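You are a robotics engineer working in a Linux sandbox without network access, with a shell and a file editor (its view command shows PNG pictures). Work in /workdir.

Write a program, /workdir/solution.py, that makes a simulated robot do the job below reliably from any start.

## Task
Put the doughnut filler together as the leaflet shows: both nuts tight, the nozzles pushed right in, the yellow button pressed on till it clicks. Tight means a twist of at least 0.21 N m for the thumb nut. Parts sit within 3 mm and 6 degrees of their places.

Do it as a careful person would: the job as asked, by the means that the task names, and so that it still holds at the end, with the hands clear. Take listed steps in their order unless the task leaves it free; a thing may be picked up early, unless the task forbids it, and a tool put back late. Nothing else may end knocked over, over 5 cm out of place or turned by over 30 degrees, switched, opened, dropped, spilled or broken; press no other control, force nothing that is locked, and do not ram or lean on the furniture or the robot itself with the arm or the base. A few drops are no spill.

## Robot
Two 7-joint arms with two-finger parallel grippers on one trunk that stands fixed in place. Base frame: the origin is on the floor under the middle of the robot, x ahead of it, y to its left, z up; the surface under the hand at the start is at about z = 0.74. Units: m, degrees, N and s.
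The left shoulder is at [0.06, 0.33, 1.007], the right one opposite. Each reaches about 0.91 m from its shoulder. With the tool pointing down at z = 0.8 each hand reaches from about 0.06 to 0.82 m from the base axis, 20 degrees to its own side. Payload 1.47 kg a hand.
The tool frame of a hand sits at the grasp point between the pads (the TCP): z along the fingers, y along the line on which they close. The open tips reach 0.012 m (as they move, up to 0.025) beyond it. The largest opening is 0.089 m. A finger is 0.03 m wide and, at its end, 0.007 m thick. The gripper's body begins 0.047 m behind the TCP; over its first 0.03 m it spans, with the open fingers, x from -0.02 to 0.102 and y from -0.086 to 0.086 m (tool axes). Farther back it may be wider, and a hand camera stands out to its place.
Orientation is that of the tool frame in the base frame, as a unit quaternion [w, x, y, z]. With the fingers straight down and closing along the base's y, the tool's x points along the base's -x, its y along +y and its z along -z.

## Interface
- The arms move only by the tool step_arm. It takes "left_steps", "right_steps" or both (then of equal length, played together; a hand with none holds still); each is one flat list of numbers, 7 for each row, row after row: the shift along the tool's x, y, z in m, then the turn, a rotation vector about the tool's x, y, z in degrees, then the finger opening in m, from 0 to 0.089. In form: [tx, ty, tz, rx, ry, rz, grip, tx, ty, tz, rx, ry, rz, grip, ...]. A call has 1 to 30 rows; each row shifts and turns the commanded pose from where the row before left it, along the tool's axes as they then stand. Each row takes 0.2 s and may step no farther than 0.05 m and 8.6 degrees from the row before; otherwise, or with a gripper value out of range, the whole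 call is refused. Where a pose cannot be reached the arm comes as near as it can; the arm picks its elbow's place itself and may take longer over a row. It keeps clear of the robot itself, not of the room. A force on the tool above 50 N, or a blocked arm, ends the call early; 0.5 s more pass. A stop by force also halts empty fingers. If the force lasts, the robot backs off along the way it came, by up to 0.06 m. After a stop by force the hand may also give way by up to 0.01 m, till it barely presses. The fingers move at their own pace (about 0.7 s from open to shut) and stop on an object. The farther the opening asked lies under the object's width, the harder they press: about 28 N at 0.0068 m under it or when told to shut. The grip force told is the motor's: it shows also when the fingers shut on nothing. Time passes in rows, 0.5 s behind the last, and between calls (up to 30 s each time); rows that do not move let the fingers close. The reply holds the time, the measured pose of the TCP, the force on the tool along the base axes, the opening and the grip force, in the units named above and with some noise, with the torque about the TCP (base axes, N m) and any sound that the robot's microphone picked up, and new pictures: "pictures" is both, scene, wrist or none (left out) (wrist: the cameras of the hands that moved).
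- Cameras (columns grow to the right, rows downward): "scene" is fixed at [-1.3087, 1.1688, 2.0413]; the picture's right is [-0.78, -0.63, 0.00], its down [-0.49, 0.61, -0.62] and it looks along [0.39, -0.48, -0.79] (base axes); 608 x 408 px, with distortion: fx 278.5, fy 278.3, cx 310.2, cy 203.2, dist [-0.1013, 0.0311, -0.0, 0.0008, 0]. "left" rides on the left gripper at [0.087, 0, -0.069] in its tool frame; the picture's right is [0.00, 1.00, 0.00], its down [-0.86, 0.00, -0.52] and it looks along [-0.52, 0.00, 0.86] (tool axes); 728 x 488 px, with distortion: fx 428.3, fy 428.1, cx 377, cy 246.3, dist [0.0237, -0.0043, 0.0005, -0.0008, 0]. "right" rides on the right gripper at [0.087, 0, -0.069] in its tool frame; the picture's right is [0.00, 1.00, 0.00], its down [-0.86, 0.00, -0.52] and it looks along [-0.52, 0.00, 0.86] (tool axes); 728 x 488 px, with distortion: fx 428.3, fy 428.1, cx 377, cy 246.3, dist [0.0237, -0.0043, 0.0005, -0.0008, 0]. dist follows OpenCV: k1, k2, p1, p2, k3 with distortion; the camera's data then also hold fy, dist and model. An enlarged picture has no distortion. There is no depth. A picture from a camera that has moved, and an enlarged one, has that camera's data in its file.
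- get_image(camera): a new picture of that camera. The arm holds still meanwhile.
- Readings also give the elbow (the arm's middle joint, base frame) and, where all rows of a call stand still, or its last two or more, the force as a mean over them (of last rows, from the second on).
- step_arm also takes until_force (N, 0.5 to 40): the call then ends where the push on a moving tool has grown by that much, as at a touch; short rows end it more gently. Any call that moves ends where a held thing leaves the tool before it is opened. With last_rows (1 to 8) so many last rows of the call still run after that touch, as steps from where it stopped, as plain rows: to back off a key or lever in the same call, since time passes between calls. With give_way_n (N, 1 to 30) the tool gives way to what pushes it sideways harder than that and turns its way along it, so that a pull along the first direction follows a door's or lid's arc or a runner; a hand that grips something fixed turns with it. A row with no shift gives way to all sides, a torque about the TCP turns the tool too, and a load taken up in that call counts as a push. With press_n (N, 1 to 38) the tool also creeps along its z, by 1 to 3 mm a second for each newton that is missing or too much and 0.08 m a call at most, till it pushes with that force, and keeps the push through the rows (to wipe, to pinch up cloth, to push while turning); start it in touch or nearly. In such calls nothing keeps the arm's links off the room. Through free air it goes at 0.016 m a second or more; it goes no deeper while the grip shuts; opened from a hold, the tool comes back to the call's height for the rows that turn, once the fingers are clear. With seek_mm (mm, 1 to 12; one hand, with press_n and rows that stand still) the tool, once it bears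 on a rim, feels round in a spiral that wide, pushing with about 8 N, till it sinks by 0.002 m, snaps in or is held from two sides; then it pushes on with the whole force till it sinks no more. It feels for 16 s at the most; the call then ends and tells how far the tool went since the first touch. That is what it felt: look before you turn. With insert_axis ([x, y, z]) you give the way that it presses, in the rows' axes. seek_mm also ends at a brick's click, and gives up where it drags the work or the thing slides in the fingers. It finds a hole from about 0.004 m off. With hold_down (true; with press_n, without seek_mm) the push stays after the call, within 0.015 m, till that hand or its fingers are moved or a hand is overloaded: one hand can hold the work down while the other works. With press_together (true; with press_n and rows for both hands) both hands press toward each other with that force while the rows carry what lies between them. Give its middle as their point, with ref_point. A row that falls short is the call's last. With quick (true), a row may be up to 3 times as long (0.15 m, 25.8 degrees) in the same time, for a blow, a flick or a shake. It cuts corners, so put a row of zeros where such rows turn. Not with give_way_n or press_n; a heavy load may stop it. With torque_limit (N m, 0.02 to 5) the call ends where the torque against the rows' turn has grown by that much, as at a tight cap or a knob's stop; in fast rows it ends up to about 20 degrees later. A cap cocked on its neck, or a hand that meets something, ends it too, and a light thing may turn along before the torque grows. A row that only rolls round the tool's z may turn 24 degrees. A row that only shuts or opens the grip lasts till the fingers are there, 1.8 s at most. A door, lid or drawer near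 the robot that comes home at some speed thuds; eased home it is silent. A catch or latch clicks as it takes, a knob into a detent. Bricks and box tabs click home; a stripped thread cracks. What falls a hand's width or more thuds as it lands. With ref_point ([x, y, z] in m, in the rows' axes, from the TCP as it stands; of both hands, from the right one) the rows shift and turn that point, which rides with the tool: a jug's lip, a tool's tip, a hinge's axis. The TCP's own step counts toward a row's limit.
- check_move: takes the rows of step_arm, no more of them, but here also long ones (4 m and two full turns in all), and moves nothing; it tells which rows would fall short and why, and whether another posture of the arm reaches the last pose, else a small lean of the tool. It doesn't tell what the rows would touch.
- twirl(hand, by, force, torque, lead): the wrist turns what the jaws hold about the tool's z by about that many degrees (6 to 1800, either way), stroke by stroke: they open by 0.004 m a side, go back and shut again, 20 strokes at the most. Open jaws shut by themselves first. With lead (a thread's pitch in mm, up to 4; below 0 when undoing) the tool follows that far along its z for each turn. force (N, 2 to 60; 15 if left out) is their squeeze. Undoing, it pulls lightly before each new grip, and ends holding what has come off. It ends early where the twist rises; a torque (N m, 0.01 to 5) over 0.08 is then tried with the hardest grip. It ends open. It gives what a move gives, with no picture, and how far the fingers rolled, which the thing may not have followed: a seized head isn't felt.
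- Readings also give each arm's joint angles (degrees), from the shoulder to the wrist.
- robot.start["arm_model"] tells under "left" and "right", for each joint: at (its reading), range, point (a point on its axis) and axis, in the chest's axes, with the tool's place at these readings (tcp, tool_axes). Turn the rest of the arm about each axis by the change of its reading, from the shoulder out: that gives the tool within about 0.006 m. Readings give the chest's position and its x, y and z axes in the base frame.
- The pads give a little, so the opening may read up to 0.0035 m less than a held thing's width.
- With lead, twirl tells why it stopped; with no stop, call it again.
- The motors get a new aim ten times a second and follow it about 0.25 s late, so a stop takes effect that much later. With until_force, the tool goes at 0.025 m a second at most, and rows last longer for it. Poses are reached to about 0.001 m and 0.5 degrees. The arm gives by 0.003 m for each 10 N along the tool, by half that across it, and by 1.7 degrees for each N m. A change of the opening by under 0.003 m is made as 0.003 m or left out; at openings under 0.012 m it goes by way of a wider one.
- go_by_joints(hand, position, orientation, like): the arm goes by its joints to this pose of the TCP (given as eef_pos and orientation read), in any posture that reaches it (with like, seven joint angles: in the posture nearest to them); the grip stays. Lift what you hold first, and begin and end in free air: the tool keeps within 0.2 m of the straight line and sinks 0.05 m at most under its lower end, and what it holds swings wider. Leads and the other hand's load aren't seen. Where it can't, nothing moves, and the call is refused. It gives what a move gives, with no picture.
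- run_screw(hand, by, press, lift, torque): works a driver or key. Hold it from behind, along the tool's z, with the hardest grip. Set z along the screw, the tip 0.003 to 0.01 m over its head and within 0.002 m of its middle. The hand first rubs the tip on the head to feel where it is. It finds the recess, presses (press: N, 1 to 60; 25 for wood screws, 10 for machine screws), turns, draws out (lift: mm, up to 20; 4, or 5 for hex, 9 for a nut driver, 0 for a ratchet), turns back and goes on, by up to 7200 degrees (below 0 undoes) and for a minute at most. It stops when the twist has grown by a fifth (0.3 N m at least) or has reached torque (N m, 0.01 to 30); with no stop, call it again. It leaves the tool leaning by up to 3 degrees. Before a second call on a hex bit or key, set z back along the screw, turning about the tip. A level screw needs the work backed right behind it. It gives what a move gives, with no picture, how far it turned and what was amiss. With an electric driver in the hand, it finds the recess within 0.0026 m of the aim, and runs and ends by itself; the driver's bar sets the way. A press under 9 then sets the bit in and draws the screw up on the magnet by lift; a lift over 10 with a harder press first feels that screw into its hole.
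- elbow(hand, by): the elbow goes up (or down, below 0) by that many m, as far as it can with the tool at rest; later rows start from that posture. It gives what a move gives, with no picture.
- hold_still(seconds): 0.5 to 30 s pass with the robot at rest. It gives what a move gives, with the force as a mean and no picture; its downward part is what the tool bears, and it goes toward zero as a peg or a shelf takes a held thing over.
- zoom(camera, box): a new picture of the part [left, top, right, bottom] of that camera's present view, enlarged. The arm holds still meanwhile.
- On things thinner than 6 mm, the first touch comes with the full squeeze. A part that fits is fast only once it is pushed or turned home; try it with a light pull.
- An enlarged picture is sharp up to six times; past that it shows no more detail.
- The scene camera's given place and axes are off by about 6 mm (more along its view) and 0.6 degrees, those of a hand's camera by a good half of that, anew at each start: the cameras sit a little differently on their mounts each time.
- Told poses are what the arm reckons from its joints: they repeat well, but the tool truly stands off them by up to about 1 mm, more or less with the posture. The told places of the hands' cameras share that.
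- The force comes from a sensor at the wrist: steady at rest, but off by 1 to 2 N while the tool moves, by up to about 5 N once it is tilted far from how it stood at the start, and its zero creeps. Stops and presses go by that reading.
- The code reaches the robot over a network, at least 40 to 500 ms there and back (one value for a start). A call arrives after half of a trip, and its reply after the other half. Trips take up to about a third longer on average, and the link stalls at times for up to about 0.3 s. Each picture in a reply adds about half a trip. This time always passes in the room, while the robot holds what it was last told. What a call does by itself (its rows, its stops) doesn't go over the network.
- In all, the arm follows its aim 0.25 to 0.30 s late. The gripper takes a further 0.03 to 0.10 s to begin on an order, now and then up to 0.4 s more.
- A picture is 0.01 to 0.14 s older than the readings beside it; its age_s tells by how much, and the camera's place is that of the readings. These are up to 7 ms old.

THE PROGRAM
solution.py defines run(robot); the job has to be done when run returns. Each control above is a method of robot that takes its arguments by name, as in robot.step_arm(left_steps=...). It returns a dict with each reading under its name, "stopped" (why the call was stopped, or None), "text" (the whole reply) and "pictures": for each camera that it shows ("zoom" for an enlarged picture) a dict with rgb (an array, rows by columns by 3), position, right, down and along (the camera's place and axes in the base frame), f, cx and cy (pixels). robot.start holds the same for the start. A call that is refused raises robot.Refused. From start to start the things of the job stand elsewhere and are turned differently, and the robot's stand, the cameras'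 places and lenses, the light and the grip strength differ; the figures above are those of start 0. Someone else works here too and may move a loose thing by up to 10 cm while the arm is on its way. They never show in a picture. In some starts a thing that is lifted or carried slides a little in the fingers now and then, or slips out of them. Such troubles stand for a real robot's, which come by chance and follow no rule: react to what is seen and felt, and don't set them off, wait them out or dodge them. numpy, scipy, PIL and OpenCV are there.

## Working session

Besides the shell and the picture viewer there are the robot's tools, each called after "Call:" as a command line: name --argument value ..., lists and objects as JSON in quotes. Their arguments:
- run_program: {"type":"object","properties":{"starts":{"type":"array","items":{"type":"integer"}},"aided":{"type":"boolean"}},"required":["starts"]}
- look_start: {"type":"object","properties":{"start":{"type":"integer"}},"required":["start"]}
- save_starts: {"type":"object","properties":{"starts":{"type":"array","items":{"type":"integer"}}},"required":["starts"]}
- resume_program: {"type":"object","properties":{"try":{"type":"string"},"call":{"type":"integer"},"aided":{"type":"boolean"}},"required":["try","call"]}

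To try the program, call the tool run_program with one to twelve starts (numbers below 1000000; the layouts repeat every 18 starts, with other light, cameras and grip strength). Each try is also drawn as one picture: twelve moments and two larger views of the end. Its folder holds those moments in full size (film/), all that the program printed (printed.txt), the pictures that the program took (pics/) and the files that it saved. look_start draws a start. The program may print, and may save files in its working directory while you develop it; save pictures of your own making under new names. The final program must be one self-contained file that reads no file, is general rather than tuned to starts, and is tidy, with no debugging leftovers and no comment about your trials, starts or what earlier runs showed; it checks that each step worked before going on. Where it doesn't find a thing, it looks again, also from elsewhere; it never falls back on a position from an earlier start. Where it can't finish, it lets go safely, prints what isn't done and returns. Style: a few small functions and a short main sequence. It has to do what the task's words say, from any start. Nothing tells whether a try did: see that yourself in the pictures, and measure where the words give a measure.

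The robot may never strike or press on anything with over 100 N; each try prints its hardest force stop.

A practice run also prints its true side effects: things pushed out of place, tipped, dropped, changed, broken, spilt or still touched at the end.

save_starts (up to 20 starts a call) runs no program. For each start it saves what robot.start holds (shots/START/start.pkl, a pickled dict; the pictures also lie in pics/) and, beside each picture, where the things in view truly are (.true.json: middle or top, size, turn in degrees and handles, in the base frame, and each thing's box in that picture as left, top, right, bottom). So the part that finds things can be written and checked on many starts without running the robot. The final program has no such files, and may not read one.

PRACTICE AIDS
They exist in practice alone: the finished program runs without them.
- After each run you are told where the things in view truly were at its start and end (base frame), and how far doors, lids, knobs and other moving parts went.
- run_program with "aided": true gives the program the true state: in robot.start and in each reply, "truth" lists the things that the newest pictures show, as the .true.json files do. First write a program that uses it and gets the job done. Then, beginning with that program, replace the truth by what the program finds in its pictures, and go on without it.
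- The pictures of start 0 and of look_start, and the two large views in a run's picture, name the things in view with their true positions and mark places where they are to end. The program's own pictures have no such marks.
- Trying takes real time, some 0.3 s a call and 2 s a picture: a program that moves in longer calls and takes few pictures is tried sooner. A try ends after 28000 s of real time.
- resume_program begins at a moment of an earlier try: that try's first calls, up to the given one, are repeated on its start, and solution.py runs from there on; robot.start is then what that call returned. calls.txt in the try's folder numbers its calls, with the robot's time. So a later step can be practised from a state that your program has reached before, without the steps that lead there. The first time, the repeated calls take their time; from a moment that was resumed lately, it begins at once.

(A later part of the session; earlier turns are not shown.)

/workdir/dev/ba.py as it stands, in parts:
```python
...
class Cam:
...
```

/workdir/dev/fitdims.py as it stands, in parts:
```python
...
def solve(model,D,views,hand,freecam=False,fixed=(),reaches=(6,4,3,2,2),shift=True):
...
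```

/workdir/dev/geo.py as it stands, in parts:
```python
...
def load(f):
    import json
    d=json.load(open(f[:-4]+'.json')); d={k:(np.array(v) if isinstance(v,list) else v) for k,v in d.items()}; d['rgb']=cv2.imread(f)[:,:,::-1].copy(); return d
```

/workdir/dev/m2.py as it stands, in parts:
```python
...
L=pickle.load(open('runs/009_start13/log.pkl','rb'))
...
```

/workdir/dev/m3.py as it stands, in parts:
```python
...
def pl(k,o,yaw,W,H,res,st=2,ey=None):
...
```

View /workdir/dev/a.png

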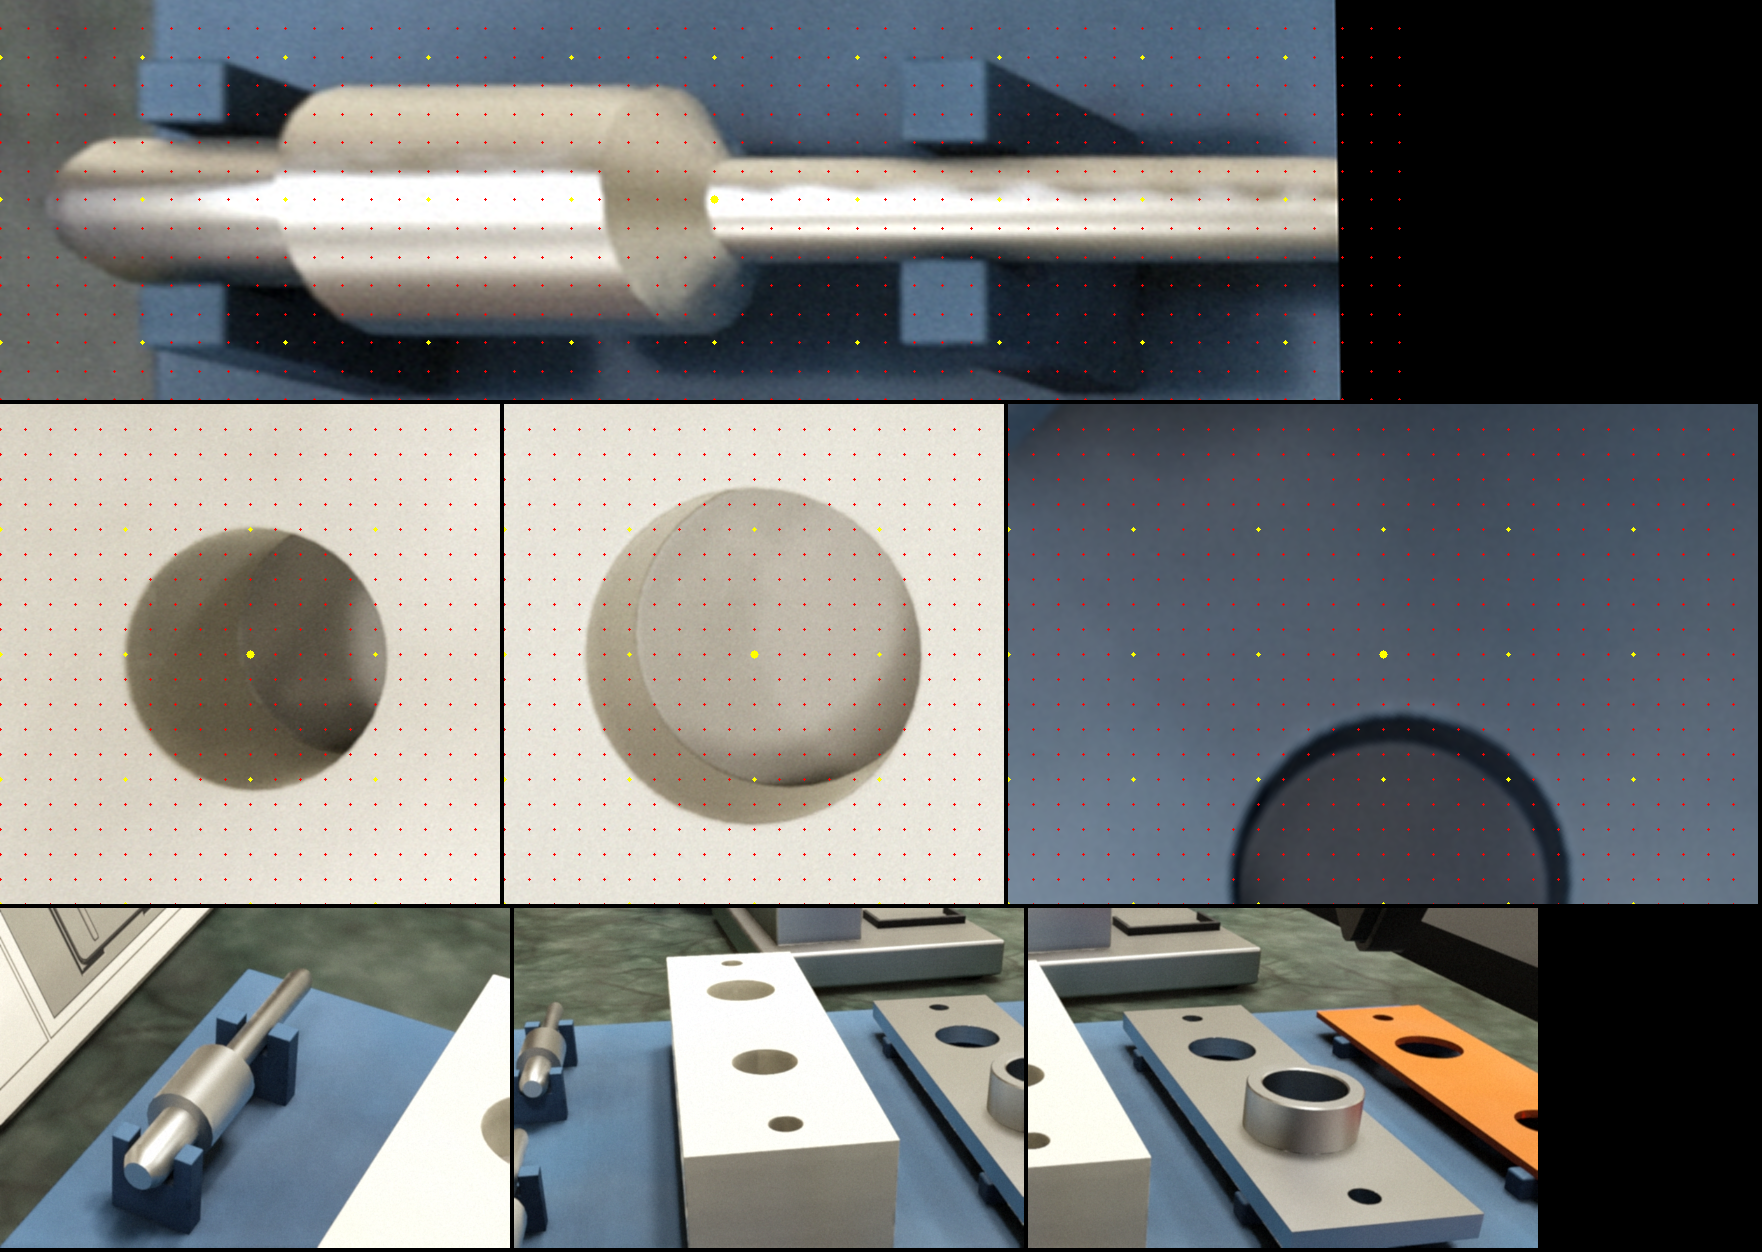

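```bash
cd /workdir; cat > dev/m4.py <<'EOF'
import sys; sys.path.insert(0,'dev')
from m2 import *
np.set_printoptions(precision=3,suppress=True,linewidth=200)
for e in L:
    if not e['zoom']:
        c=Cam(e['pic']); R0=Rot.from_rotvec([-24.35,-24.35,87.55],degrees=True).as_matrix()
        print(e['hand'],e['R'].T@(c.p-e['p'])*1000,Rot.from_matrix(R0.T@e['R'].T@c.R).as_rotvec(degrees=True),e['pic']['right'].tolist(),e['pic'].get('age_s'))
print({k:v for k,v in L[0]['pic'].items() if k!='rgb'}); print(L[0]['read'])
import json,glob
for s in range(18):
    t=json.load(open(f'shots/{s}/pics/000_scene.true.json'))['things']; print(s,[ (x['name'][:8],x['foot_top_z'],x['size']) for x in t if x['name'] in('doughnut filler base','pump block')])
EOF
python3 dev/m4.py
```

```text
left [ 85.628  -0.024 -68.333] [-0.058 -0.031 -0.038] [0.8182, 0.5749, -0.0032] 0.044
left [ 85.154   0.315 -68.494] [-0.085 -0.056 -0.005] [0.9647, 0.2634, -0.0015] 0.026
left [ 85.235   0.074 -68.425] [-0.033  0.014 -0.038] [0.3451, -0.9386, 0.0041] 0.026
left [ 85.503  -0.174 -68.356] [-0.073  0.082 -0.08 ] [-0.9392, -0.3431, 0.0018] 0.044
left [ 85.618  -0.065 -68.511] [-0.131 -0.011 -0.089] [-0.9087, 0.4176, -0.0006] 0.024
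left [ 85.708   0.081 -68.356] [-0.101 -0.03  -0.007] [-0.5045, 0.8635, -0.0026] 0.052
right [ 86.897  -0.167 -69.43 ] [-0.039  0.013 -0.005] [-0.822, 0.5695, 0.0013] 0.03
right [ 86.805  -0.016 -69.801] [ 0.081 -0.028  0.008] [-0.9663, 0.2578, -0.0017] 0.045
right [ 86.857  -0.232 -69.806] [-0.028  0.119  0.009] [-0.3402, -0.9403, 0.0013] 0.041
right [ 86.842  -0.163 -69.917] [-0.039 -0.001 -0.052] [0.9398, -0.3417, -0.0011] 0.026
right [ 86.627  -0.088 -69.814] [-0.12   0.018 -0.062] [0.9065, 0.4224, 0.0019] 0.049
right [ 86.944  -0.411 -69.288] [-0.164  0.009 -0.106] [0.5021, 0.8648, 0.0004] 0.051
right [ 86.651  -0.052 -69.756] [0.055 0.055 0.036] [-0.9842, -0.177, -0.0013] 0.034
right [ 86.738  -0.357 -70.053] [0.025 0.017 0.018] [-0.9403, 0.3404, -0.003] 0.043
right [ 87.081  -0.004 -69.829] [-0.203  0.059  0.008] [0.985, -0.1726, -0.0] 0.029
right [ 86.89   -0.236 -69.727] [0.028 0.105 0.058] [-0.8659, 0.5002, 0.003] 0.03
right [ 86.661  -0.174 -69.419] [-0.014 -0.087 -0.043] [-0.8668, 0.4987, 0.0003] 0.029
right [ 87.001  -0.27  -69.937] [ 0.011  0.069 -0.035] [-0.9846, -0.1751, 0.0001] 0.023
left [ 85.533   0.197 -68.459] [-0.17   0.07   0.048] [0.8658, 0.5004, -0.0009] 0.042
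left [ 85.743   0.094 -68.578] [-0.127  0.107  0.011] [0.9852, -0.1714, -0.001] 0.024
left [ 85.392  -0.1   -68.53 ] [-0.01   0.013 -0.022] [-1.0, -0.0011, -0.0] 0.045
{'position': array([0.44 , 0.476, 1.149]), 'right': array([ 0.818,  0.575, -0.003]), 'down': array([ 0.544, -0.772,  0.328]), 'along': array([ 0.186, -0.27 , -0.945]), 'f': 428.3, 'cx': 377.0, 'cy': 246.3, 'fy': 428.1, 'dist': array([ 0.024, -0.004,  0.001, -0.001,  0.   ]), 'model': 'radial', 'age_s': 0.044}
{'stopped': None, 'text': 'time_s: 7.3\nleft_eef_pos: [0.4795, 0.4187, 1.0646]\nleft_orientation: [-0.093, 0.459, 0.882, 0.047]\nleft_ft_force: [-0.1, 0.3, -0.1]\nleft_mean force: [-0.02, 0.29, 0.01]\nleft_moment: [-0.04, -0.02, 0.01]\nleft_width: 0.0888\nleft_grasp_force: 0.0\nleft_joint angles: [-8.6, -5.3, 2.4, 106.4, -10.2, 85.0, 120.2]\nleft_elbow: [0.0848, 0.3321, 1.3039]\nright_eef_pos: [0.3897, -0.2494, 1.1048]\nright_orientation: [-0.001, 0.001, 1.0, -0.001]\nright_ft_force: [0.1, -0.2, 0.3]\nright_mean force: [0.16, -0.02, 0.08]\nright_moment: [0.01, 0.02, 0.01]\nright_width: 0.0888\nright_grasp_force: 0.0\nright_joint angles: [76.1, -40.1, -40.9, 117.9, -25.1, 94.3, -139.3]\nright_elbow: [0.0548, -0.492, 1.257]\nchest position: [0.0001, 0.0001, 1.0071]\nchest axes: [[1.0, 0.0, 0.0], [0.0, 1.0, 0.0], [0.0, 0.0, 1.0]]', 'time_s': 7.3, 'left_eef_pos': [0.4795, 0.4187, 1.0646], 'left_orientation': [-0.093, 0.459, 0.882, 0.047], 'left_ft_force': [-0.1, 0.3, -0.1], 'left_mean force': [-0.02, 0.29, 0.01], 'left_moment': [-0.04, -0.02, 0.01], 'left_width': 0.0888, 'left_grasp_force': 0.0, 'left_joint angles': [-8.6, -5.3, 2.4, 106.4, -10.2, 85.0, 120.2], 'left_elbow': [0.0848, 0.3321, 1.3039], 'right_eef_pos': [0.3897, -0.2494, 1.1048], 'right_orientation': [-0.001, 0.001, 1.0, -0.001], 'right_ft_force':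 [0.1, -0.2, 0.3], 'right_mean force': [0.16, -0.02, 0.08], 'right_moment': [0.01, 0.02, 0.01], 'right_width': 0.0888, 'right_grasp_force': 0.0, 'right_joint angles': [76.1, -40.1, -40.9, 117.9, -25.1, 94.3, -139.3], 'right_elbow': [0.0548, -0.492, 1.257], 'chest position': [0.0001, 0.0001, 1.0071], 'chest axes': [[1.0, 0.0, 0.0], [0.0, 1.0, 0.0], [0.0, 0.0, 1.0]]}
0 [('doughnut', [0.74, 0.867], [0.22, 0.16, 0.127]), ('pump blo', [0.762, 0.804], [0.184, 0.056, 0.042])]
1 [('doughnut', [0.74, 0.867], [0.22, 0.16, 0.127]), ('pump blo', [0.762, 0.804], [0.184, 0.056, 0.042])]
2 [('doughnut', [0.74, 0.867], [0.22, 0.16, 0.127]), ('pump blo', [0.762, 0.804], [0.184, 0.056, 0.042])]
3 [('doughnut', [0.74, 0.867], [0.22, 0.16, 0.127]), ('pump blo', [0.762, 0.804], [0.184, 0.056, 0.042])]
4 [('doughnut', [0.74, 0.867], [0.22, 0.16, 0.127]), ('pump blo', [0.762, 0.804], [0.184, 0.056, 0.042])]
5 [('doughnut', [0.74, 0.867], [0.22, 0.16, 0.127]), ('pump blo', [0.762, 0.804], [0.184, 0.056, 0.042])]
6 [('doughnut', [0.74, 0.867], [0.22, 0.16, 0.127]), ('pump blo', [0.762, 0.804], [0.184, 0.056, 0.042])]
7 [('doughnut', [0.74, 0.867], [0.22, 0.16, 0.127]), ('pump blo', [0.762, 0.804], [0.184, 0.056, 0.042])]
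8 [('doughnut', [0.74, 0.867], [0.22, 0.16, 0.127]), ('pump blo', [0.762, 0.804], [0.184, 0.056, 0.042])]
9 [('doughnut', [0.74, 0.867], [0.22, 0.16, 0.127]), ('pump blo', [0.762, 0.804], [0.184, 0.056, 0.042])]
10 [('doughnut', [0.74, 0.867], [0.22, 0.16, 0.127]), ('pump blo', [0.762, 0.804], [0.184, 0.056, 0.042])]
11 [('doughnut', [0.74, 0.867], [0.22, 0.16, 0.127]), ('pump blo', [0.762, 0.804], [0.184, 0.056, 0.042])]
12 [('doughnut', [0.74, 0.867], [0.22, 0.16, 0.127]), ('pump blo', [0.762, 0.804], [0.184, 0.056, 0.042])]
13 [('doughnut', [0.74, 0.867], [0.22, 0.16, 0.127]), ('pump blo', [0.762, 0.804], [0.184, 0.056, 0.042])]
14 [('doughnut', [0.74, 0.867], [0.22, 0.16, 0.127]), ('pump blo', [0.762, 0.804], [0.184, 0.056, 0.042])]
15 [('doughnut', [0.74, 0.867], [0.22, 0.16, 0.127]), ('pump blo', [0.762, 0.804], [0.184, 0.056, 0.042])]
16 [('doughnut', [0.74, 0.867], [0.22, 0.16, 0.127]), ('pump blo', [0.762, 0.804], [0.184, 0.056, 0.042])]
17 [('doughnut', [0.74, 0.867], [0.22, 0.16, 0.127]), ('pump blo', [0.762, 0.804], [0.184, 0.056, 0.042])]
```

```bash
cd /workdir; ls runs/00[345]*/pics | grep -c png; python3 - <<'EOF'
import sys; sys.path.insert(0,'dev')
from m3 import *
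a=np.radians(30); ims=[pl(k,[795,349,873],-90,215,160,0.3,st=1000,ey=[np.sin(a),0,np.cos(a)]) for k in (36,)]
cv2.imwrite('dev/a.png',ims[0])
EOF
ls runs/00[345]*/pics | grep png | tr '\n' ' '
```

```text
28
000_left.png 000_right.png 000_scene.png 002_left.png 004_left.png 006_left.png 007_zoom.png 000_left.png 000_right.png 000_scene.png 002_left.png 004_left.png 005_zoom.png 006_zoom.png 007_zoom.png 008_zoom.png 009_zoom.png 010_zoom.png 011_zoom.png 012_zoom.png 013_zoom.png 014_zoom.png 015_zoom.png 016_zoom.png 000_left.png 000_right.png 000_scene.png 004_left.png 
```

View /workdir/dev/a.png

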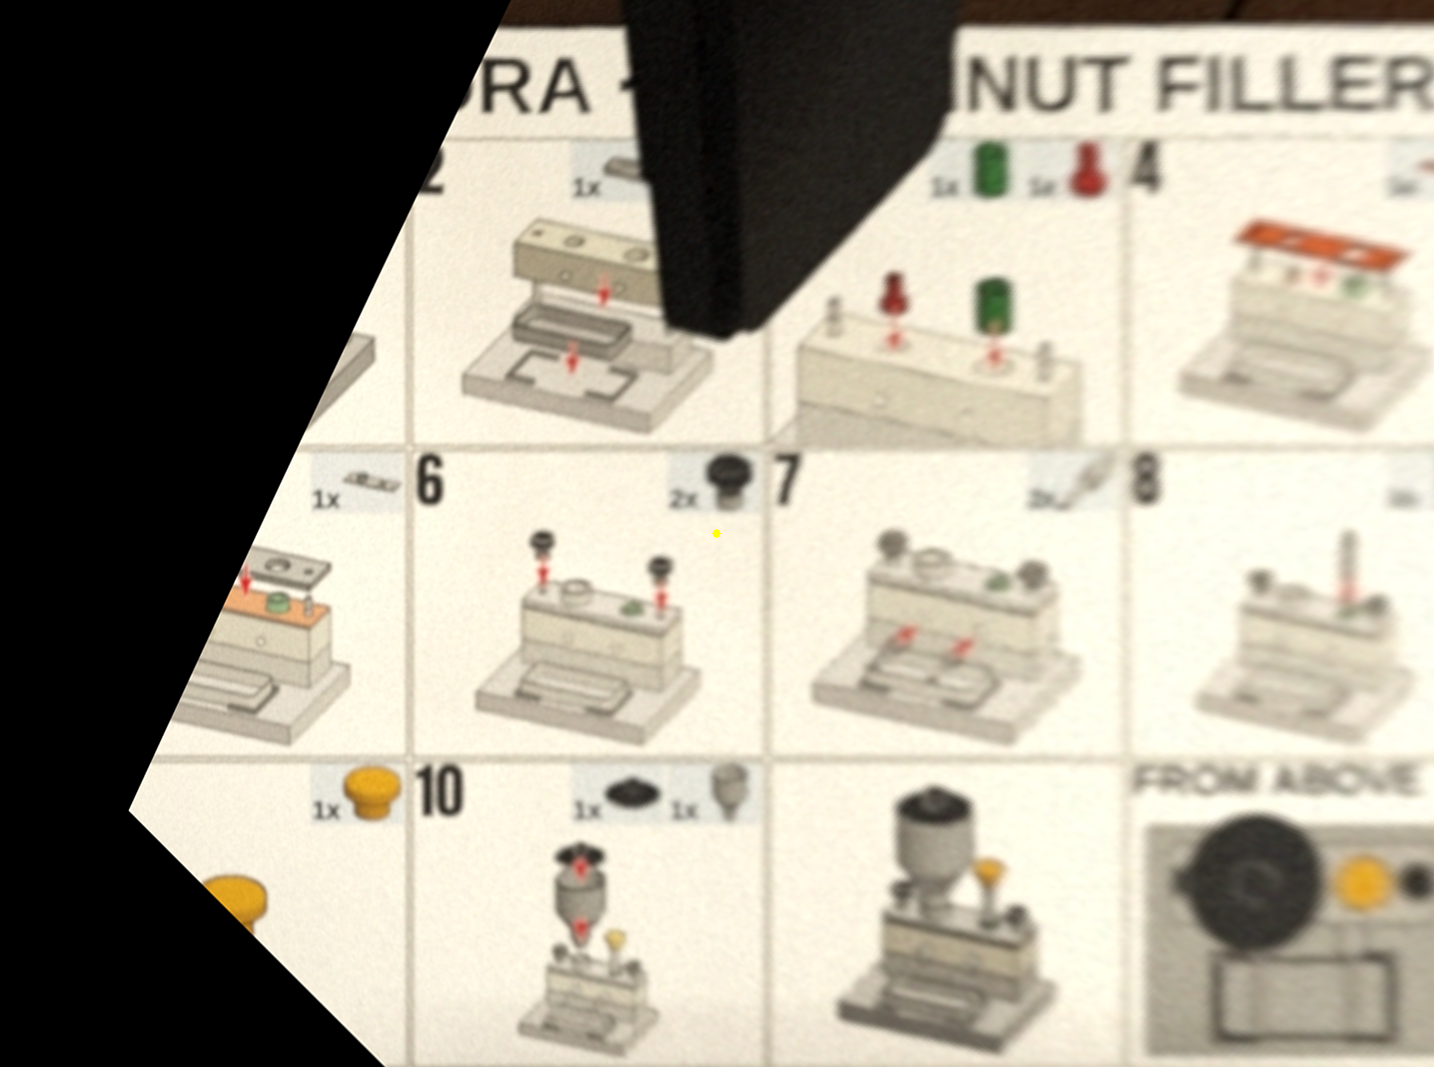

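```bash
mkdir -p /workdir/src; cd /workdir; cat > src/a_geo.py <<'EOF'
"""Assembles the doughnut filler in the leaflet's order.

Lengths are in mm and angles in degrees; a pose is a 4 x 4 matrix in the robot's base frame.
Parts are modelled by boxes and cones, found by fitting the models' edges to the hand cameras'
pictures, and put in place with guarded moves.
"""
import itertools

import cv2
import numpy as np
from scipy.spatial.transform import Rotation

inv, norm = np.linalg.inv, np.linalg.norm
TABLE = 740.0
BOARD_TOP = 22.0


class Setback(Exception):
    """A step did not work out; it may be tried again."""


# ---------------------------------------------------------------- geometry

def pose(x=0.0, y=0.0, z=0.0, yaw=0.0, pitch=0.0, roll=0.0):
    T = np.eye(4)
    T[:3, :3] = Rotation.from_euler("ZYX", [yaw, pitch, roll], degrees=True).as_matrix()
    T[:3, 3] = x, y, z
    return T


def shifted(T, shift):
    T = T.copy()
    T[:3, 3] += shift
    return T


def twisted(delta):
    """The pose that shifts by delta[:3] and turns by the rotation vector delta[3:]."""
    T = pose(*delta[:3])
    T[:3, :3] = Rotation.from_rotvec(delta[3:], degrees=True).as_matrix()
    return T


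def carry(T, points):
    return points @ T[:3, :3].T + T[:3, 3]


def turn_between(A, B):
    return Rotation.from_matrix(A[:3, :3].T @ B[:3, :3]).as_rotvec(degrees=True)


def between(A, B, share):
    return shifted(A @ twisted(np.r_[0, 0, 0, share * turn_between(A, B)]), share * (B - A)[:3, 3])


def unit(v):
    return v / (norm(v, axis=-1, keepdims=True) + 1e-9)


def line(a, b, spacing):
    """Rows of (point, tangent) along a straight edge."""
    count = int(norm(b - a) / spacing + 0.5)
    points = a + np.outer((np.arange(count) + 0.5) / max(count, 1), b - a)
    return np.c_[points, np.tile(unit(b - a), (count, 1))]


def ring(radius, z, spacing):
    angle = np.linspace(0, 2 * np.pi, max(10, int(2 * np.pi * radius / spacing)), endpoint=False)
    c, s = np.cos(angle), np.sin(angle)
    return np.c_[radius * c, radius * s, z + 0 * c, -s, c, 0 * c]


class Box:
    def __init__(self, length, width, z0, z1, at=np.eye(4), rounding=0.0):
        self.at, self.rounding = at @ pose(z=(z0 + z1) / 2), rounding
        self.half = np.array([length, width, z1 - z0]) / 2 - rounding

    def distance(self, points):
        q = np.abs(points) - self.half
        return norm(np.maximum(q, 0), axis=-1) + np.minimum(q.max(-1), 0) - self.rounding

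    def edges(self, spacing, eye=None):
        """Of a rounded box, the eye sees only the outline."""
        rows = [np.zeros((0, 6))]
        for axis, s1, s2 in itertools.product(range(3), (-1, 1), (-1, 1)):
            along, n1, n2 = np.roll(np.eye(3), -axis, 0) * [[1], [s1], [s2]]
            middle, out = (n1 + n2) * self.half, unit(n1 + n2)
            if self.rounding and eye is not None:
                if (eye - middle) @ n1 * ((eye - middle) @ n2) > 0:
                    continue
                out = unit(np.cross(along, eye - middle))
                out *= np.sign(out @ (n1 + n2))
            middle = middle + self.rounding * out
            rows.append(line(middle - along * self.half, middle + along * self.half, spacing))
        return np.vstack(rows)


class Cone:
    """A frustum round z; with no height it is just a circle, such as a hole's mouth."""

    def __init__(self, r0, z0, r1=None, z1=None, at=np.eye(4)):
        self.at, self.r0, self.z0 = at, r0, z0
        self.r1, self.z1 = (r0, z0) if r1 is None else (r1, z1)
        self.slope = (self.r1 - r0) / max(self.z1 - z0, 1e-6)

    def distance(self, points):
        z = points[..., 2]
        wall = self.r0 + self.slope * (np.clip(z, self.z0, self.z1) - self.z0)
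        side = (np.hypot(points[..., 0], points[..., 1]) - wall) / np.hypot(1, self.slope)
        return np.maximum(side, np.maximum(self.z0 - z, z - self.z1))

    def edges(self, spacing, eye=None):
        rows = [ring(self.r1, self.z1, spacing)]
        if self.z1 == self.z0:
            return rows[0]
        sides = np.arange(4) * np.pi / 2
        if eye is not None:
            cosine = (self.r0 + self.slope * (eye[2] - self.z0)) / norm(eye[:2])
            sides = np.arctan2(eye[1], eye[0]) + np.array([-1, 1]) * np.arccos(cosine) if abs(cosine) < 1 else []
        for angle in sides:
            out = np.array([np.cos(angle), np.sin(angle), 0])
            rows.append(line(self.r0 * out + [0, 0, self.z0], self.r1 * out + [0, 0, self.z1], spacing))
        return np.vstack(rows + [ring(self.r0, self.z0, spacing)])


def turned(*profile, at=np.eye(4)):
    """The cones of a turned part, from its (radius, height) corners."""
    return [Cone(*a, *b, at=at) for a, b in zip(profile, profile[1:]) if b[1] > a[1]]


class Body:
    def __init__(self, solids, place=None, spacing=5.0):
        self.solids, self.pose, self.spacing = solids, place, spacing
        self.hull = self.edges(5.0)[:, :3]
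        self.middle = (self.hull.min(0) + self.hull.max(0)) / 2
        self.radius = norm(self.hull - self.middle, axis=1).max()

    def edges(self, spacing, eye=None):
        rows = []
        for solid in self.solids:
            e = solid.edges(spacing, None if eye is None else carry(inv(solid.at), eye))
            rows.append(np.c_[carry(solid.at, e[:, :3]), e[:, 3:] @ solid.at[:3, :3].T])
        return np.vstack(rows)

    def distance(self, points, place=None):
        """Signed distance of points from the body; far ones get a lower bound."""
        local = carry(inv(self.pose if place is None else place), points)
        distance = norm(local - self.middle, axis=-1) - self.radius
        near = distance < 15
        if near.any():
            distance[near] = np.min([s.distance(carry(inv(s.at), local[near])) for s in self.solids], axis=0)
        return distance

    def centre(self):
        return carry(self.pose, self.middle)

    def top(self):
        return carry(self.pose, self.hull)[:, 2].max()


def clearance(body, place, others):
    """The least gap between a body at this place and the other bodies or the table."""
    points = carry(place, body.hull)
    gaps = [points[:, 2].min() - TABLE]
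    for other in others:
        if norm(other.centre() - carry(place, body.middle)) < body.radius + other.radius + 15:
            gaps += [other.distance(points).min(), body.distance(carry(other.pose, other.hull), place).min()]
    return min(gaps)
EOF
cat > src/b_parts.py <<'EOF'


# ---------------------------------------------------------------- the parts

STUD_X, PLINTH_Y, PLINTH_TOP, STUD_TOP = 78.0, 40.0, 58.0, 127.0
VALVE_X, SLEEVE_X, PORT_X, PORT_Z = -34.0, 40.0, 32.0, 15.0
FENCE_Y, BASE_TOP = -42.0, 26.0


class Part(Body):
    """A piece of the filler, with its origin in the middle of its underside.

    It is gripped across `width`, with the fingertips no lower than `floor`.
    """

    def __init__(self, name, solids, width=0.0, floor=0.0, ways=24, hue=None, spacing=2.5):
        super().__init__(solids, spacing=spacing)
        self.name, self.width, self.floor, self.ways, self.hue = name, width, floor, ways, hue


def holes(z, valve_radius):
    radii = {-STUD_X: 4.5, VALVE_X: valve_radius, SLEEVE_X: 13.4, STUD_X: 4.5}
    return [Cone(radius, z, at=pose(x)) for x, radius in radii.items()]


def make_base():
    solids = [Box(220, 160, 0, BASE_TOP, rounding=3), Box(184, 56, BASE_TOP - 2, PLINTH_TOP, pose(0, PLINTH_Y), 1.5)]
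    for side in (-1, 1):
        solids += turned((4, PLINTH_TOP), (4, STUD_TOP - 1), (3, STUD_TOP), at=pose(side * STUD_X, PLINTH_Y))
        solids.append(Box(3, 66, BASE_TOP, BASE_TOP + 4, pose(side * 64.5, FENCE_Y)))
        solids += [Box(32, 3, BASE_TOP, BASE_TOP + 4, pose(side * 47, FENCE_Y + y)) for y in (-31.5, 31.5)]
    return Part("base", solids, ways=1, spacing=5)


def make_parts():
    ports = [Cone(5.2, 0, at=pose(x, -28, PORT_Z, roll=90)) for x in (-PORT_X, PORT_X)]
    collar = [Cone(17.5, 8, 17.5, 24, pose(VALVE_X)), Cone(13.5, 24, at=pose(VALVE_X))]
    nut = turned((8.5, 0), (8.5, 14), (14, 17.5), (14, 28), (12.2, 30))
    nozzle = turned((3, 0), (5, 6), (5, 20), (8.5, 20), (8.5, 42), (3.5, 46), (3.5, 91))
    parts = [
        make_base(),
        Part("pan", [Box(120, 56, 0, 20)], 56, 6, ways=2, spacing=4),
        Part("block", [Box(184, 56, 0, 42)] + holes(42, 10.5) + ports, 56, 12, ways=1, spacing=4),
        Part("valve", turned((9.7, 0), (9.7, 8), (6, 10), (6, 26.5)), 12, 17.5, hue=(-20, 12)),
        Part("sleeve", turned((12.7, 0), (12.7, 31.7)) + [Cone(8.2, 31.7)], 25.4, 19.5, hue=(90, 165)),
        Part("gasket", [Box(184, 52, 0, 3)] + holes(3, 10.3), 52, -1.5, ways=1, hue=(8, 40), spacing=4),
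        Part("plate", [Box(184, 56, 0, 8)] + holes(8, 13.4) + collar, 56, -1, ways=1, spacing=4),
        Part("nut 1", nut, 27, 16),
        Part("nut 2", nut, 27, 16),
        Part("nozzle 1", nozzle, 17, 22),
        Part("nozzle 2", nozzle, 17, 22),
        Part("plunger", turned((7.6, 0), (7.6, 85), (4.9, 85), (4.9, 96.5)), 15, 62),
        Part("button", turned((12, 0), (12, 15), (19, 15), (19, 25), (15, 28)), 38, 12, hue=(35, 65)),
        Part("hopper", turned((10.5, 0), (13, 8), (13, 18), (18, 18), (18, 32), (47.7, 76), (47.7, 146))
             + [Cone(46, 146)], 2, 124, spacing=6),
        Part("lid", turned((45, 0), (45, 6), (49, 6), (49, 9), (7, 9), (7, 22), (14, 22), (14, 34), (6, 37)),
             28, 19, spacing=5),
    ]
    return {part.name: part for part in parts}


# Where to look first for each part: the rests that the two drying boards have for them.
RESTS = [
    {"gasket": pose(0, -128, 30), "plate": pose(0, -36, 30), "block": pose(0, 60, 22),
     "nozzle 1": pose(13.5, 140, 39, pitch=90), "nozzle 2": pose(-114.5, 140, 39, pitch=90)},
    {"pan": pose(-50, -128, 22), "valve": pose(80, -125, 22), "sleeve": pose(80, -50, 22),
     "nut 1": pose(-90, -50, 15), "nut 2": pose(-15, -50, 15), "plunger": pose(30, 10, 4),
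     "button": pose(-50, 8, 22), "hopper": pose(70, 105, 4), "lid": pose(-70, 105, 22)},
]


def gripper_solids(opening):
    """Fingers, links, palm, wrist and camera in the tool frame."""
    tip, solids = fingertip(opening), []
    for side in (-1, 1):
        inner = opening / 2
        solids += [Box(30, 7, tip - 10, tip, pose(0, side * (inner + 3.5))),
                   Box(30, 13, tip - 55, tip - 10, pose(0, side * (inner + 6.5))),
                   Box(16, 26, -85, tip - 62, pose(0, side * (39 + 0.76 * inner))),
                   Box(16, 22, tip - 70, tip - 42, pose(0, side * (inner + 20)))]
    return solids + [Box(62, 106, -150, -47), Box(30, 30, -120, -83, pose(-44)), Cone(48, -270, 48, -150),
                     Box(80, 34, -100, -62, pose(70))]


def fingertip(opening):
    """How far the tips reach beyond the TCP; they swing forward as they close."""
    return np.sqrt(55 ** 2 - (opening / 2 - 9) ** 2) - 30
EOF
cat > src/c_vision.py <<'EOF'


# ---------------------------------------------------------------- seeing

FLAT = np.array([8, 8, 0, 0, 0, 8.0])    # how far a fit may move a resting thing: x, y, z and three turns
RAY_STEPS = np.array([1.5, 3, 5, 8, 12, 17, 23, 30, 40, 52, 66, 82, 100, 125, 150])


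class View:
    """An undistorted hand-camera picture. `mount` is that camera's correction, shared by its views."""

    def __init__(self, picture, mount, opening):
        self.K = np.array([[picture["f"], 0, picture["cx"]], [0, picture["fy"], picture["cy"]], [0, 0, 1]])
        self.told, self.mount, self.sway = pose(*1000 * np.array(picture["position"])), mount, np.zeros(3)
        axes = np.c_[picture["right"], picture["down"], picture["along"]]
        self.told[:3, :3] = Rotation.from_matrix(axes).as_matrix()
        rgb = np.ascontiguousarray(picture["rgb"])
        maps = cv2.initUndistortRectifyMap(self.K, np.array(picture["dist"]), None, self.K, rgb.shape[1::-1], cv2.CV_32F)
        self.rgb = cv2.remap(rgb, *maps, cv2.INTER_CUBIC, borderMode=cv2.BORDER_REPLICATE)
        self.smooth = cv2.GaussianBlur(self.rgb.astype(np.float32), (0, 0), 0.7)
        self.open = self.beside_fingers(opening)
        self.responses = {}

    def beside_fingers(self, opening):
        mask = np.pad(np.ones(np.subtract(self.rgb.shape[:2], 10), np.uint8), 5)
        for solid in gripper_solids(opening)[:8]:
            points = carry(inv(CAMERA) @ solid.at, solid.edges(4.0)[:, :3]) @ self.K.T
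            outline = cv2.convexHull((points[:, :2] / points[:, 2:]).astype(np.int32))
            cv2.fillConvexPoly(mask, outline, 0)
            cv2.polylines(mask, [outline], True, 0, 24)
        return mask

    def pose(self):
        return shifted(self.told @ twisted(self.mount), self.sway)

    def project(self, points):
        q = carry(inv(self.pose()), points) @ self.K.T
        return q[..., :2] / np.maximum(q[..., 2:], 1)

    def pick(self, image, uv, *channel):
        """The image's values at these pixels; those outside get the border's."""
        u, v = [np.clip(uv[..., i] + 0.5, 0, image.shape[1 - i] - 1).astype(int) for i in (0, 1)]
        return image[(v, u) + channel]

    def outline(self, body, place, others=(), spacing=None):
        """The body's edge points that face the camera unhidden, and the edges' normals in the picture."""
        eye = self.pose()[:3, 3]
        edges = body.edges(spacing or body.spacing, carry(inv(place), eye))
        points, tangents = carry(place, edges[:, :3]), edges[:, 3:] @ place[:3, :3].T
        rays = points[:, None] + unit(eye - points)[:, None] * RAY_STEPS[:, None]
        depth = np.min([body.distance(rays, place)] + [o.distance(rays) for o in others if o is not body], axis=0)
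        along = self.project(points + 0.1 * tangents) - self.project(points)
        seen = (depth.min(1) > -0.1) & (norm(np.cross(tangents, unit(eye - points)), axis=1) > 0.3)
        return points[seen], unit(along[seen, ::-1] * [-1, 1])

    def response(self, spread):
        """For eight directions, how clear an edge lies within `spread` pixels."""
        if spread not in self.responses:
            gx, gy = [cv2.Sobel(self.smooth, cv2.CV_32F, *d, scale=1 / 8) for d in ((1, 0), (0, 1))]
            angle = np.arctan2(2 * (gx * gy).sum(2), (gx * gx - gy * gy).sum(2)) / 2
            strength = np.clip(np.sqrt((gx * gx + gy * gy).sum(2)) / 14 - 0.2, 0, 1)
            disc = cv2.getStructuringElement(cv2.MORPH_ELLIPSE, (2 * spread + 1,) * 2)
            layers = [cv2.dilate(strength * (np.abs(np.cos(angle - k * np.pi / 8)) > 0.96), disc) for k in range(8)]
            self.responses[spread] = (255 * np.dstack(layers)).astype(np.uint8)
        return self.responses[spread]

    def match(self, body, others, reach, masked=True):
        """For each edge point: its place, how its picture moves with it, and how many pixels the edge is off."""
        points, normals = self.outline(body, body.pose, others)
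        uv = self.project(points)
        inside = self.pick(self.open, uv) > 0 if masked else (np.abs(uv - self.K[:2, 2]) < self.K[:2, 2] - 12).all(1)
        points, normals, uv = points[inside], normals[inside], uv[inside]
        if not len(points):
            return points, points, np.zeros(0)
        offsets = np.arange(-reach - 0.5, reach + 0.6, 0.25)
        probes = uv[:, None] + normals[:, None] * offsets[:, None]
        colours = sum(cv2.remap(self.smooth, (probes + k * normals[:, None, ::-1] * [-1, 1]).astype(np.float32), None,
                                cv2.INTER_CUBIC) for k in (-1, 0, 1)) / 3
        strength, offsets = norm(colours[:, 2:] - colours[:, :-2], axis=2) * 2, offsets[1:-1]
        peak = (strength[:, 1:-1] >= strength[:, 2:]) & (strength[:, 1:-1] >= strength[:, :-2]) & (strength[:, 1:-1] > 4)
        worth = peak * np.sqrt(strength[:, 1:-1]) / (1 + (offsets[1:-1] / reach) ** 2)
        miss = np.where(peak.any(1), offsets[1:-1][worth.argmax(1)], np.inf)
        motion = np.stack([((self.project(points + 0.1 * e) - uv) * normals).sum(1) for e in np.eye(3)], 1) / 0.1
        return points, motion, miss


def jacobian(frame, points, motion):
    """How edge points move in the picture as they are shifted and turned in this frame."""
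    motion = motion @ frame[:3, :3]
    return np.c_[motion, np.radians(np.cross(carry(inv(frame), points), motion))]


def robust_step(J, miss, so_far, slack, scale):
    """The reweighted least-squares step of parameters that are expected within `slack` of zero."""
    stiffness, step = 1 / np.maximum(slack, 1e-4) ** 2, np.zeros(len(slack))
    J, miss = J[np.isfinite(miss)], miss[np.isfinite(miss)]
    for _ in range(6):
        weight = 0.7 / (1 + ((miss - J @ step) / scale) ** 2) ** 2
        step = np.linalg.solve((J.T * weight) @ J + np.diag(stiffness), (J.T * weight) @ miss - stiffness * so_far)
    return step


def fit(bodies, views, slack=FLAT, others=(), frame=None, reaches=(6, 4, 2.5, 2), masked=True):
    """Moves the bodies as one onto the pictures' edges; returns the share of their edges found."""
    frame = pose(*bodies[0].centre()) if frame is None else frame
    total = np.zeros(6)
    for reach in reaches:
        found = [view.match(body, [*bodies, *others], reach, masked) for view in views for body in bodies]
        points, motion, miss = map(np.concatenate, zip(*found))
        J = jacobian(frame, points, motion)
        step = robust_step(J, miss, total, slack, reach / 2)
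        total += step
        for body in bodies:
            body.pose = frame @ twisted(step) @ inv(frame) @ body.pose
    return (np.abs(miss - J @ step) < 0.9).sum() / (len(miss) + 8)


def calibrate(bodies, views):
    """Finds one camera's mount together with the resting bodies' places."""
    slack = np.r_[4, 4, 6, 0.5, 0.5, 0.5, np.tile(FLAT, len(bodies)), np.full(3 * len(views), 0.2)]
    sways = 6 + 6 * len(bodies)
    for reach in (5, 4, 3, 2, 2):
        rows, misses = [], []
        for (i, body), (j, view) in itertools.product(enumerate(bodies, 1), enumerate(views)):
            points, motion, miss = view.match(body, bodies, reach)
            J = np.zeros((len(miss), len(slack)))
            J[:, :6] = -jacobian(view.pose(), points, motion)
            J[:, 6 * i:6 * i + 6] = jacobian(body.pose, points, motion) if False else jacobian(pose(*body.centre()), points, motion)
            J[:, sways + 3 * j:sways + 3 * j + 3] = -motion
            rows.append(J)
            misses.append(miss)
        so_far = np.r_[views[0].mount, np.zeros(sways - 6), np.concatenate([view.sway for view in views])]
        step = robust_step(np.vstack(rows), np.concatenate(misses), so_far, slack, reach / 2 + 4 * (reach == 5))
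        views[0].mount += step[:6]
        for body, delta in zip(bodies, step[6:sways].reshape(-1, 6)):
            frame = pose(*body.centre())
            body.pose = frame @ twisted(delta) @ inv(frame) @ body.pose
        for view, delta in zip(views, step[sways:].reshape(-1, 3)):
            view.sway += delta


def scan(body, views, places, span, step):
    """Slides the body over a grid round each of these places; returns the best pose for each, best first."""
    ticks = np.arange(-span, span + 0.1, step)
    grid = np.array([(x, y, 0) for x in ticks for y in ticks])
    ranked = []
    for place in places:
        score, count = np.zeros(len(grid)), np.full(len(grid), 25.0)
        for view in views:
            points, normals = view.outline(body, place, spacing=2 * body.spacing)
            uv = view.project(points + grid[:, None])
            direction = np.round(np.arctan2(normals[:, 1], normals[:, 0]) * 8 / np.pi).astype(int) % 8
            spread = int(np.clip(0.5 * step * view.K[0, 0] / norm((view.pose() - place)[:3, 3]), 1, 5))
            seen = view.pick(view.open, uv)
            score += (view.pick(view.response(spread), uv, direction) * seen).sum(1) / 255
            count += seen.sum(1)
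        ranked.append(((score / count).max(), shifted(place, grid[(score / count).argmax()])))
    return sorted(ranked, key=lambda item: -item[0])
EOF
cat > src/cam.py <<'EOF'
CAMERA = pose(87, 0, -69, pitch=-31.1) @ pose(yaw=90)
EOF
cat > dev/t.py <<'EOF'
import pickle,time,json,glob,sys
for f in ('a_geo','cam','b_parts','c_vision'): exec(open(f'/workdir/src/{f}.py').read())
np.set_printoptions(precision=2,suppress=True,linewidth=200)
def desc(T): return np.r_[T[:3,3],Rotation.from_matrix(T[:3,:3]).as_euler('ZYX',degrees=True)]
def overlay(view,bodies,sc=2,crop=False,masked=True):
    im=cv2.resize(view.rgb[:,:,::-1],None,fx=sc,fy=sc,interpolation=cv2.INTER_CUBIC); U=[]
    cs,_=cv2.findContours(cv2.resize(view.open,None,fx=sc,fy=sc,interpolation=cv2.INTER_NEAREST),cv2.RETR_LIST,cv2.CHAIN_APPROX_SIMPLE); cv2.drawContours(im,cs,-1,(255,0,255),1)
    for b in bodies:
        P,m,miss=view.match(b,bodies,2,masked)
        for u,d in zip(view.project(P)*sc+(sc-1)/2,miss):
            cv2.circle(im,tuple(int(a) for a in np.round(u)),1,(0,255,0) if abs(d)<0.9 else (0,0,255),-1); U.append(u)
    if crop and U:
        U=np.array(U); a=np.maximum(U.min(0)-25,0).astype(int); b=(U.max(0)+25).astype(int); im=im[a[1]:b[1],a[0]:b[0]]
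    return im[::-1,::-1]
def tile(ims,cols,W=880,H=590,out='/workdir/dev/a.png'):
    o=[]
    for im in ims:
        k=min(W/im.shape[1],H/im.shape[0]); im=cv2.resize(im,(int(im.shape[1]*k),int(im.shape[0]*k)),interpolation=cv2.INTER_AREA); c=np.zeros((H,W,3),np.uint8); c[:im.shape[0],:im.shape[1]]=im; o.append(c)
    while len(o)%cols: o.append(o[0]*0)
    cv2.imwrite(out,np.vstack([np.hstack(o[i:i+cols]) for i in range(0,len(o),cols)]))
def loadpic(f):
    d=json.load(open(f[:-4]+'.json')); d['rgb']=cv2.imread(f)[:,:,::-1].copy(); return d
EOF
cat > dev/t1.py <<'EOF'
exec(open('/workdir/dev/t.py').read())
L=pickle.load(open('runs/009_start13/log.pkl','rb'))
print(CAMERA)
parts=make_parts(); ims=[]
for hand,rests,c,E in (('left',RESTS[0],(500,330),L[:6]),('right',RESTS[1],(415,-298),L[6:12])):
    mount=np.zeros(6); views=[View(e['pic'],mount,89) for e in E]
    board=Body([Box(250,330,0,22)],pose(*c,740,-91),8)
    bodies=[board]
    for n,T in rests.items(): parts[n].pose=board.pose@T; bodies.append(parts[n])
    t=time.time()
    for v in views:
        P0=[b.pose for b in bodies]
        q=fit(bodies,[v],np.array([8,8,8,0,0,0]),reaches=(9,6,4,2.5)); v.sway=(P0[0]-board.pose)[:3,3]; print(q,v.sway)
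        for b,p in zip(bodies,P0): b.pose=p
    print(time.time()-t)
    calibrate(bodies,views); print(hand,mount,[v.sway for v in views],time.time()-t)
    for b in bodies: print(getattr(b,'name','board'),desc(b.pose),desc(inv(board.pose)@b.pose),round(fit([b],views,others=bodies,reaches=(2,)),2))
    ims+=[overlay(views[k],bodies) for k in (0,3)]
tile(ims,2)
EOF
python3 dev/t1.py 2>&1 | grep -v -i gimbal
```

```text
[[  0.    -0.86  -0.52  87.  ]
 [  1.     0.     0.     0.  ]
 [  0.    -0.52   0.86 -69.  ]
 [  0.     0.     0.     1.  ]]
0.7198772064466615 [-5.14 -1.13  9.51]
0.6691312384473198 [-3.98 -0.7  10.99]
0.5844529750479847 [-1.37  4.41 10.04]
0.630622009569378 [5.18 2.   9.83]
0.6854545454545454 [ 3.28 -3.35  9.64]
0.7562305295950156 [-0.44 -6.25  9.58]
0.9800810813903809
left [ -4.39   2.08 -10.12   0.15  -0.09   0.3 ] [array([-0.01, -0.13, -0.11]), array([-0.25,  0.15,  0.05]), array([ 0.23, -0.19,  0.14]), array([ 0.01,  0.16, -0.09]), array([-0.18, -0.02, -0.06]), array([0.21, 0.03, 0.19])] 2.1855831146240234
board [499.49 329.87 740.   -90.92  -0.    -0.  ] [-0.  0.  0. -0.  0. -0.] 0.9
gasket [371.55 332.02 770.   -90.89  -0.    -0.  ] [  -0.09 -127.96   30.      0.04    0.      0.  ] 0.91
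plate [463.51 330.59 770.   -90.9   -0.    -0.  ] [ -0.15 -35.98  30.     0.03   0.    -0.  ] 0.79
block [559.56 329.04 762.   -90.87   0.    -0.  ] [-0.15 60.08 22.    0.05  0.   -0.  ] 0.96
nozzle 1 [638.43 314.77 779.   -88.94  90.     0.  ] [ 12.84 139.17  39.     1.99  90.     0.  ] 0.71
nozzle 2 [640.62 442.55 779.   -89.04  90.     0.  ] [-114.96  139.29   39.      1.89   90.      0.  ] 0.7
0.8069016152716594 [4.88 0.92 3.06]
0.7531446540880503 [3.64 4.23 3.74]
0.7966321243523317 [-1.95  3.83  2.55]
0.7690114068441065 [-2.96 -2.72  2.42]
0.6551724137931034 [-0.31 -4.82 11.26]
0.7857911733046287 [ 1.83 -2.94  3.91]
1.0108392238616943
right [-2.2   4.08 -2.19 -0.02 -0.04  0.16] [array([-0.  , -0.53, -0.01]), array([-0.09,  0.62, -0.04]), array([ 0.19, -0.13, -0.01]), array([-0.05, -0.08, -0.08]), array([-0.16,  0.  , -0.01]), array([0.1 , 0.12, 0.11])] 2.3399600982666016
board [ 413.8  -297.92  740.    -91.16   -0.     -0.  ] [ 0. -0.  0.  0.  0.  0.] 0.81
pan [ 288.47 -246.67  762.    -91.03   -0.      0.  ] [ -48.72 -126.34   22.      0.12   -0.      0.  ] 0.65
valve [ 287.32 -375.2   762.    -91.01    0.     -0.  ] [  79.81 -124.89   22.      0.14    0.      0.  ] 0.89
sleeve [ 362.34 -376.92  762.    -90.98   -0.     -0.  ] [ 80.01 -49.86  22.     0.17   0.     0.  ] 0.9
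nut 1 [ 365.92 -206.6   755.    -90.99    0.      0.  ] [-90.35 -49.72  15.     0.17   0.     0.  ] 0.72
nut 2 [ 364.41 -281.76  755.    -91.01    0.      0.  ] [-15.18 -49.71  15.     0.14   0.     0.  ] 0.74
plunger [ 423.67 -328.06  744.    -91.01   -0.     -0.  ] [29.92 10.48  4.    0.15  0.    0.  ] 0.78
button [ 423.34 -247.94  762.    -91.      0.      0.  ] [-50.18   8.53  22.     0.16   0.     0.  ] 0.76
hopper [ 518.02 -370.05  744.    -90.93   -0.     -0.  ] [ 69.99 105.66   4.     0.22   0.     0.  ] 0.84
lid [ 520.62 -229.88  762.    -90.89    0.     -0.  ] [-70.2  105.42  22.     0.26   0.     0.  ] 0.88
```

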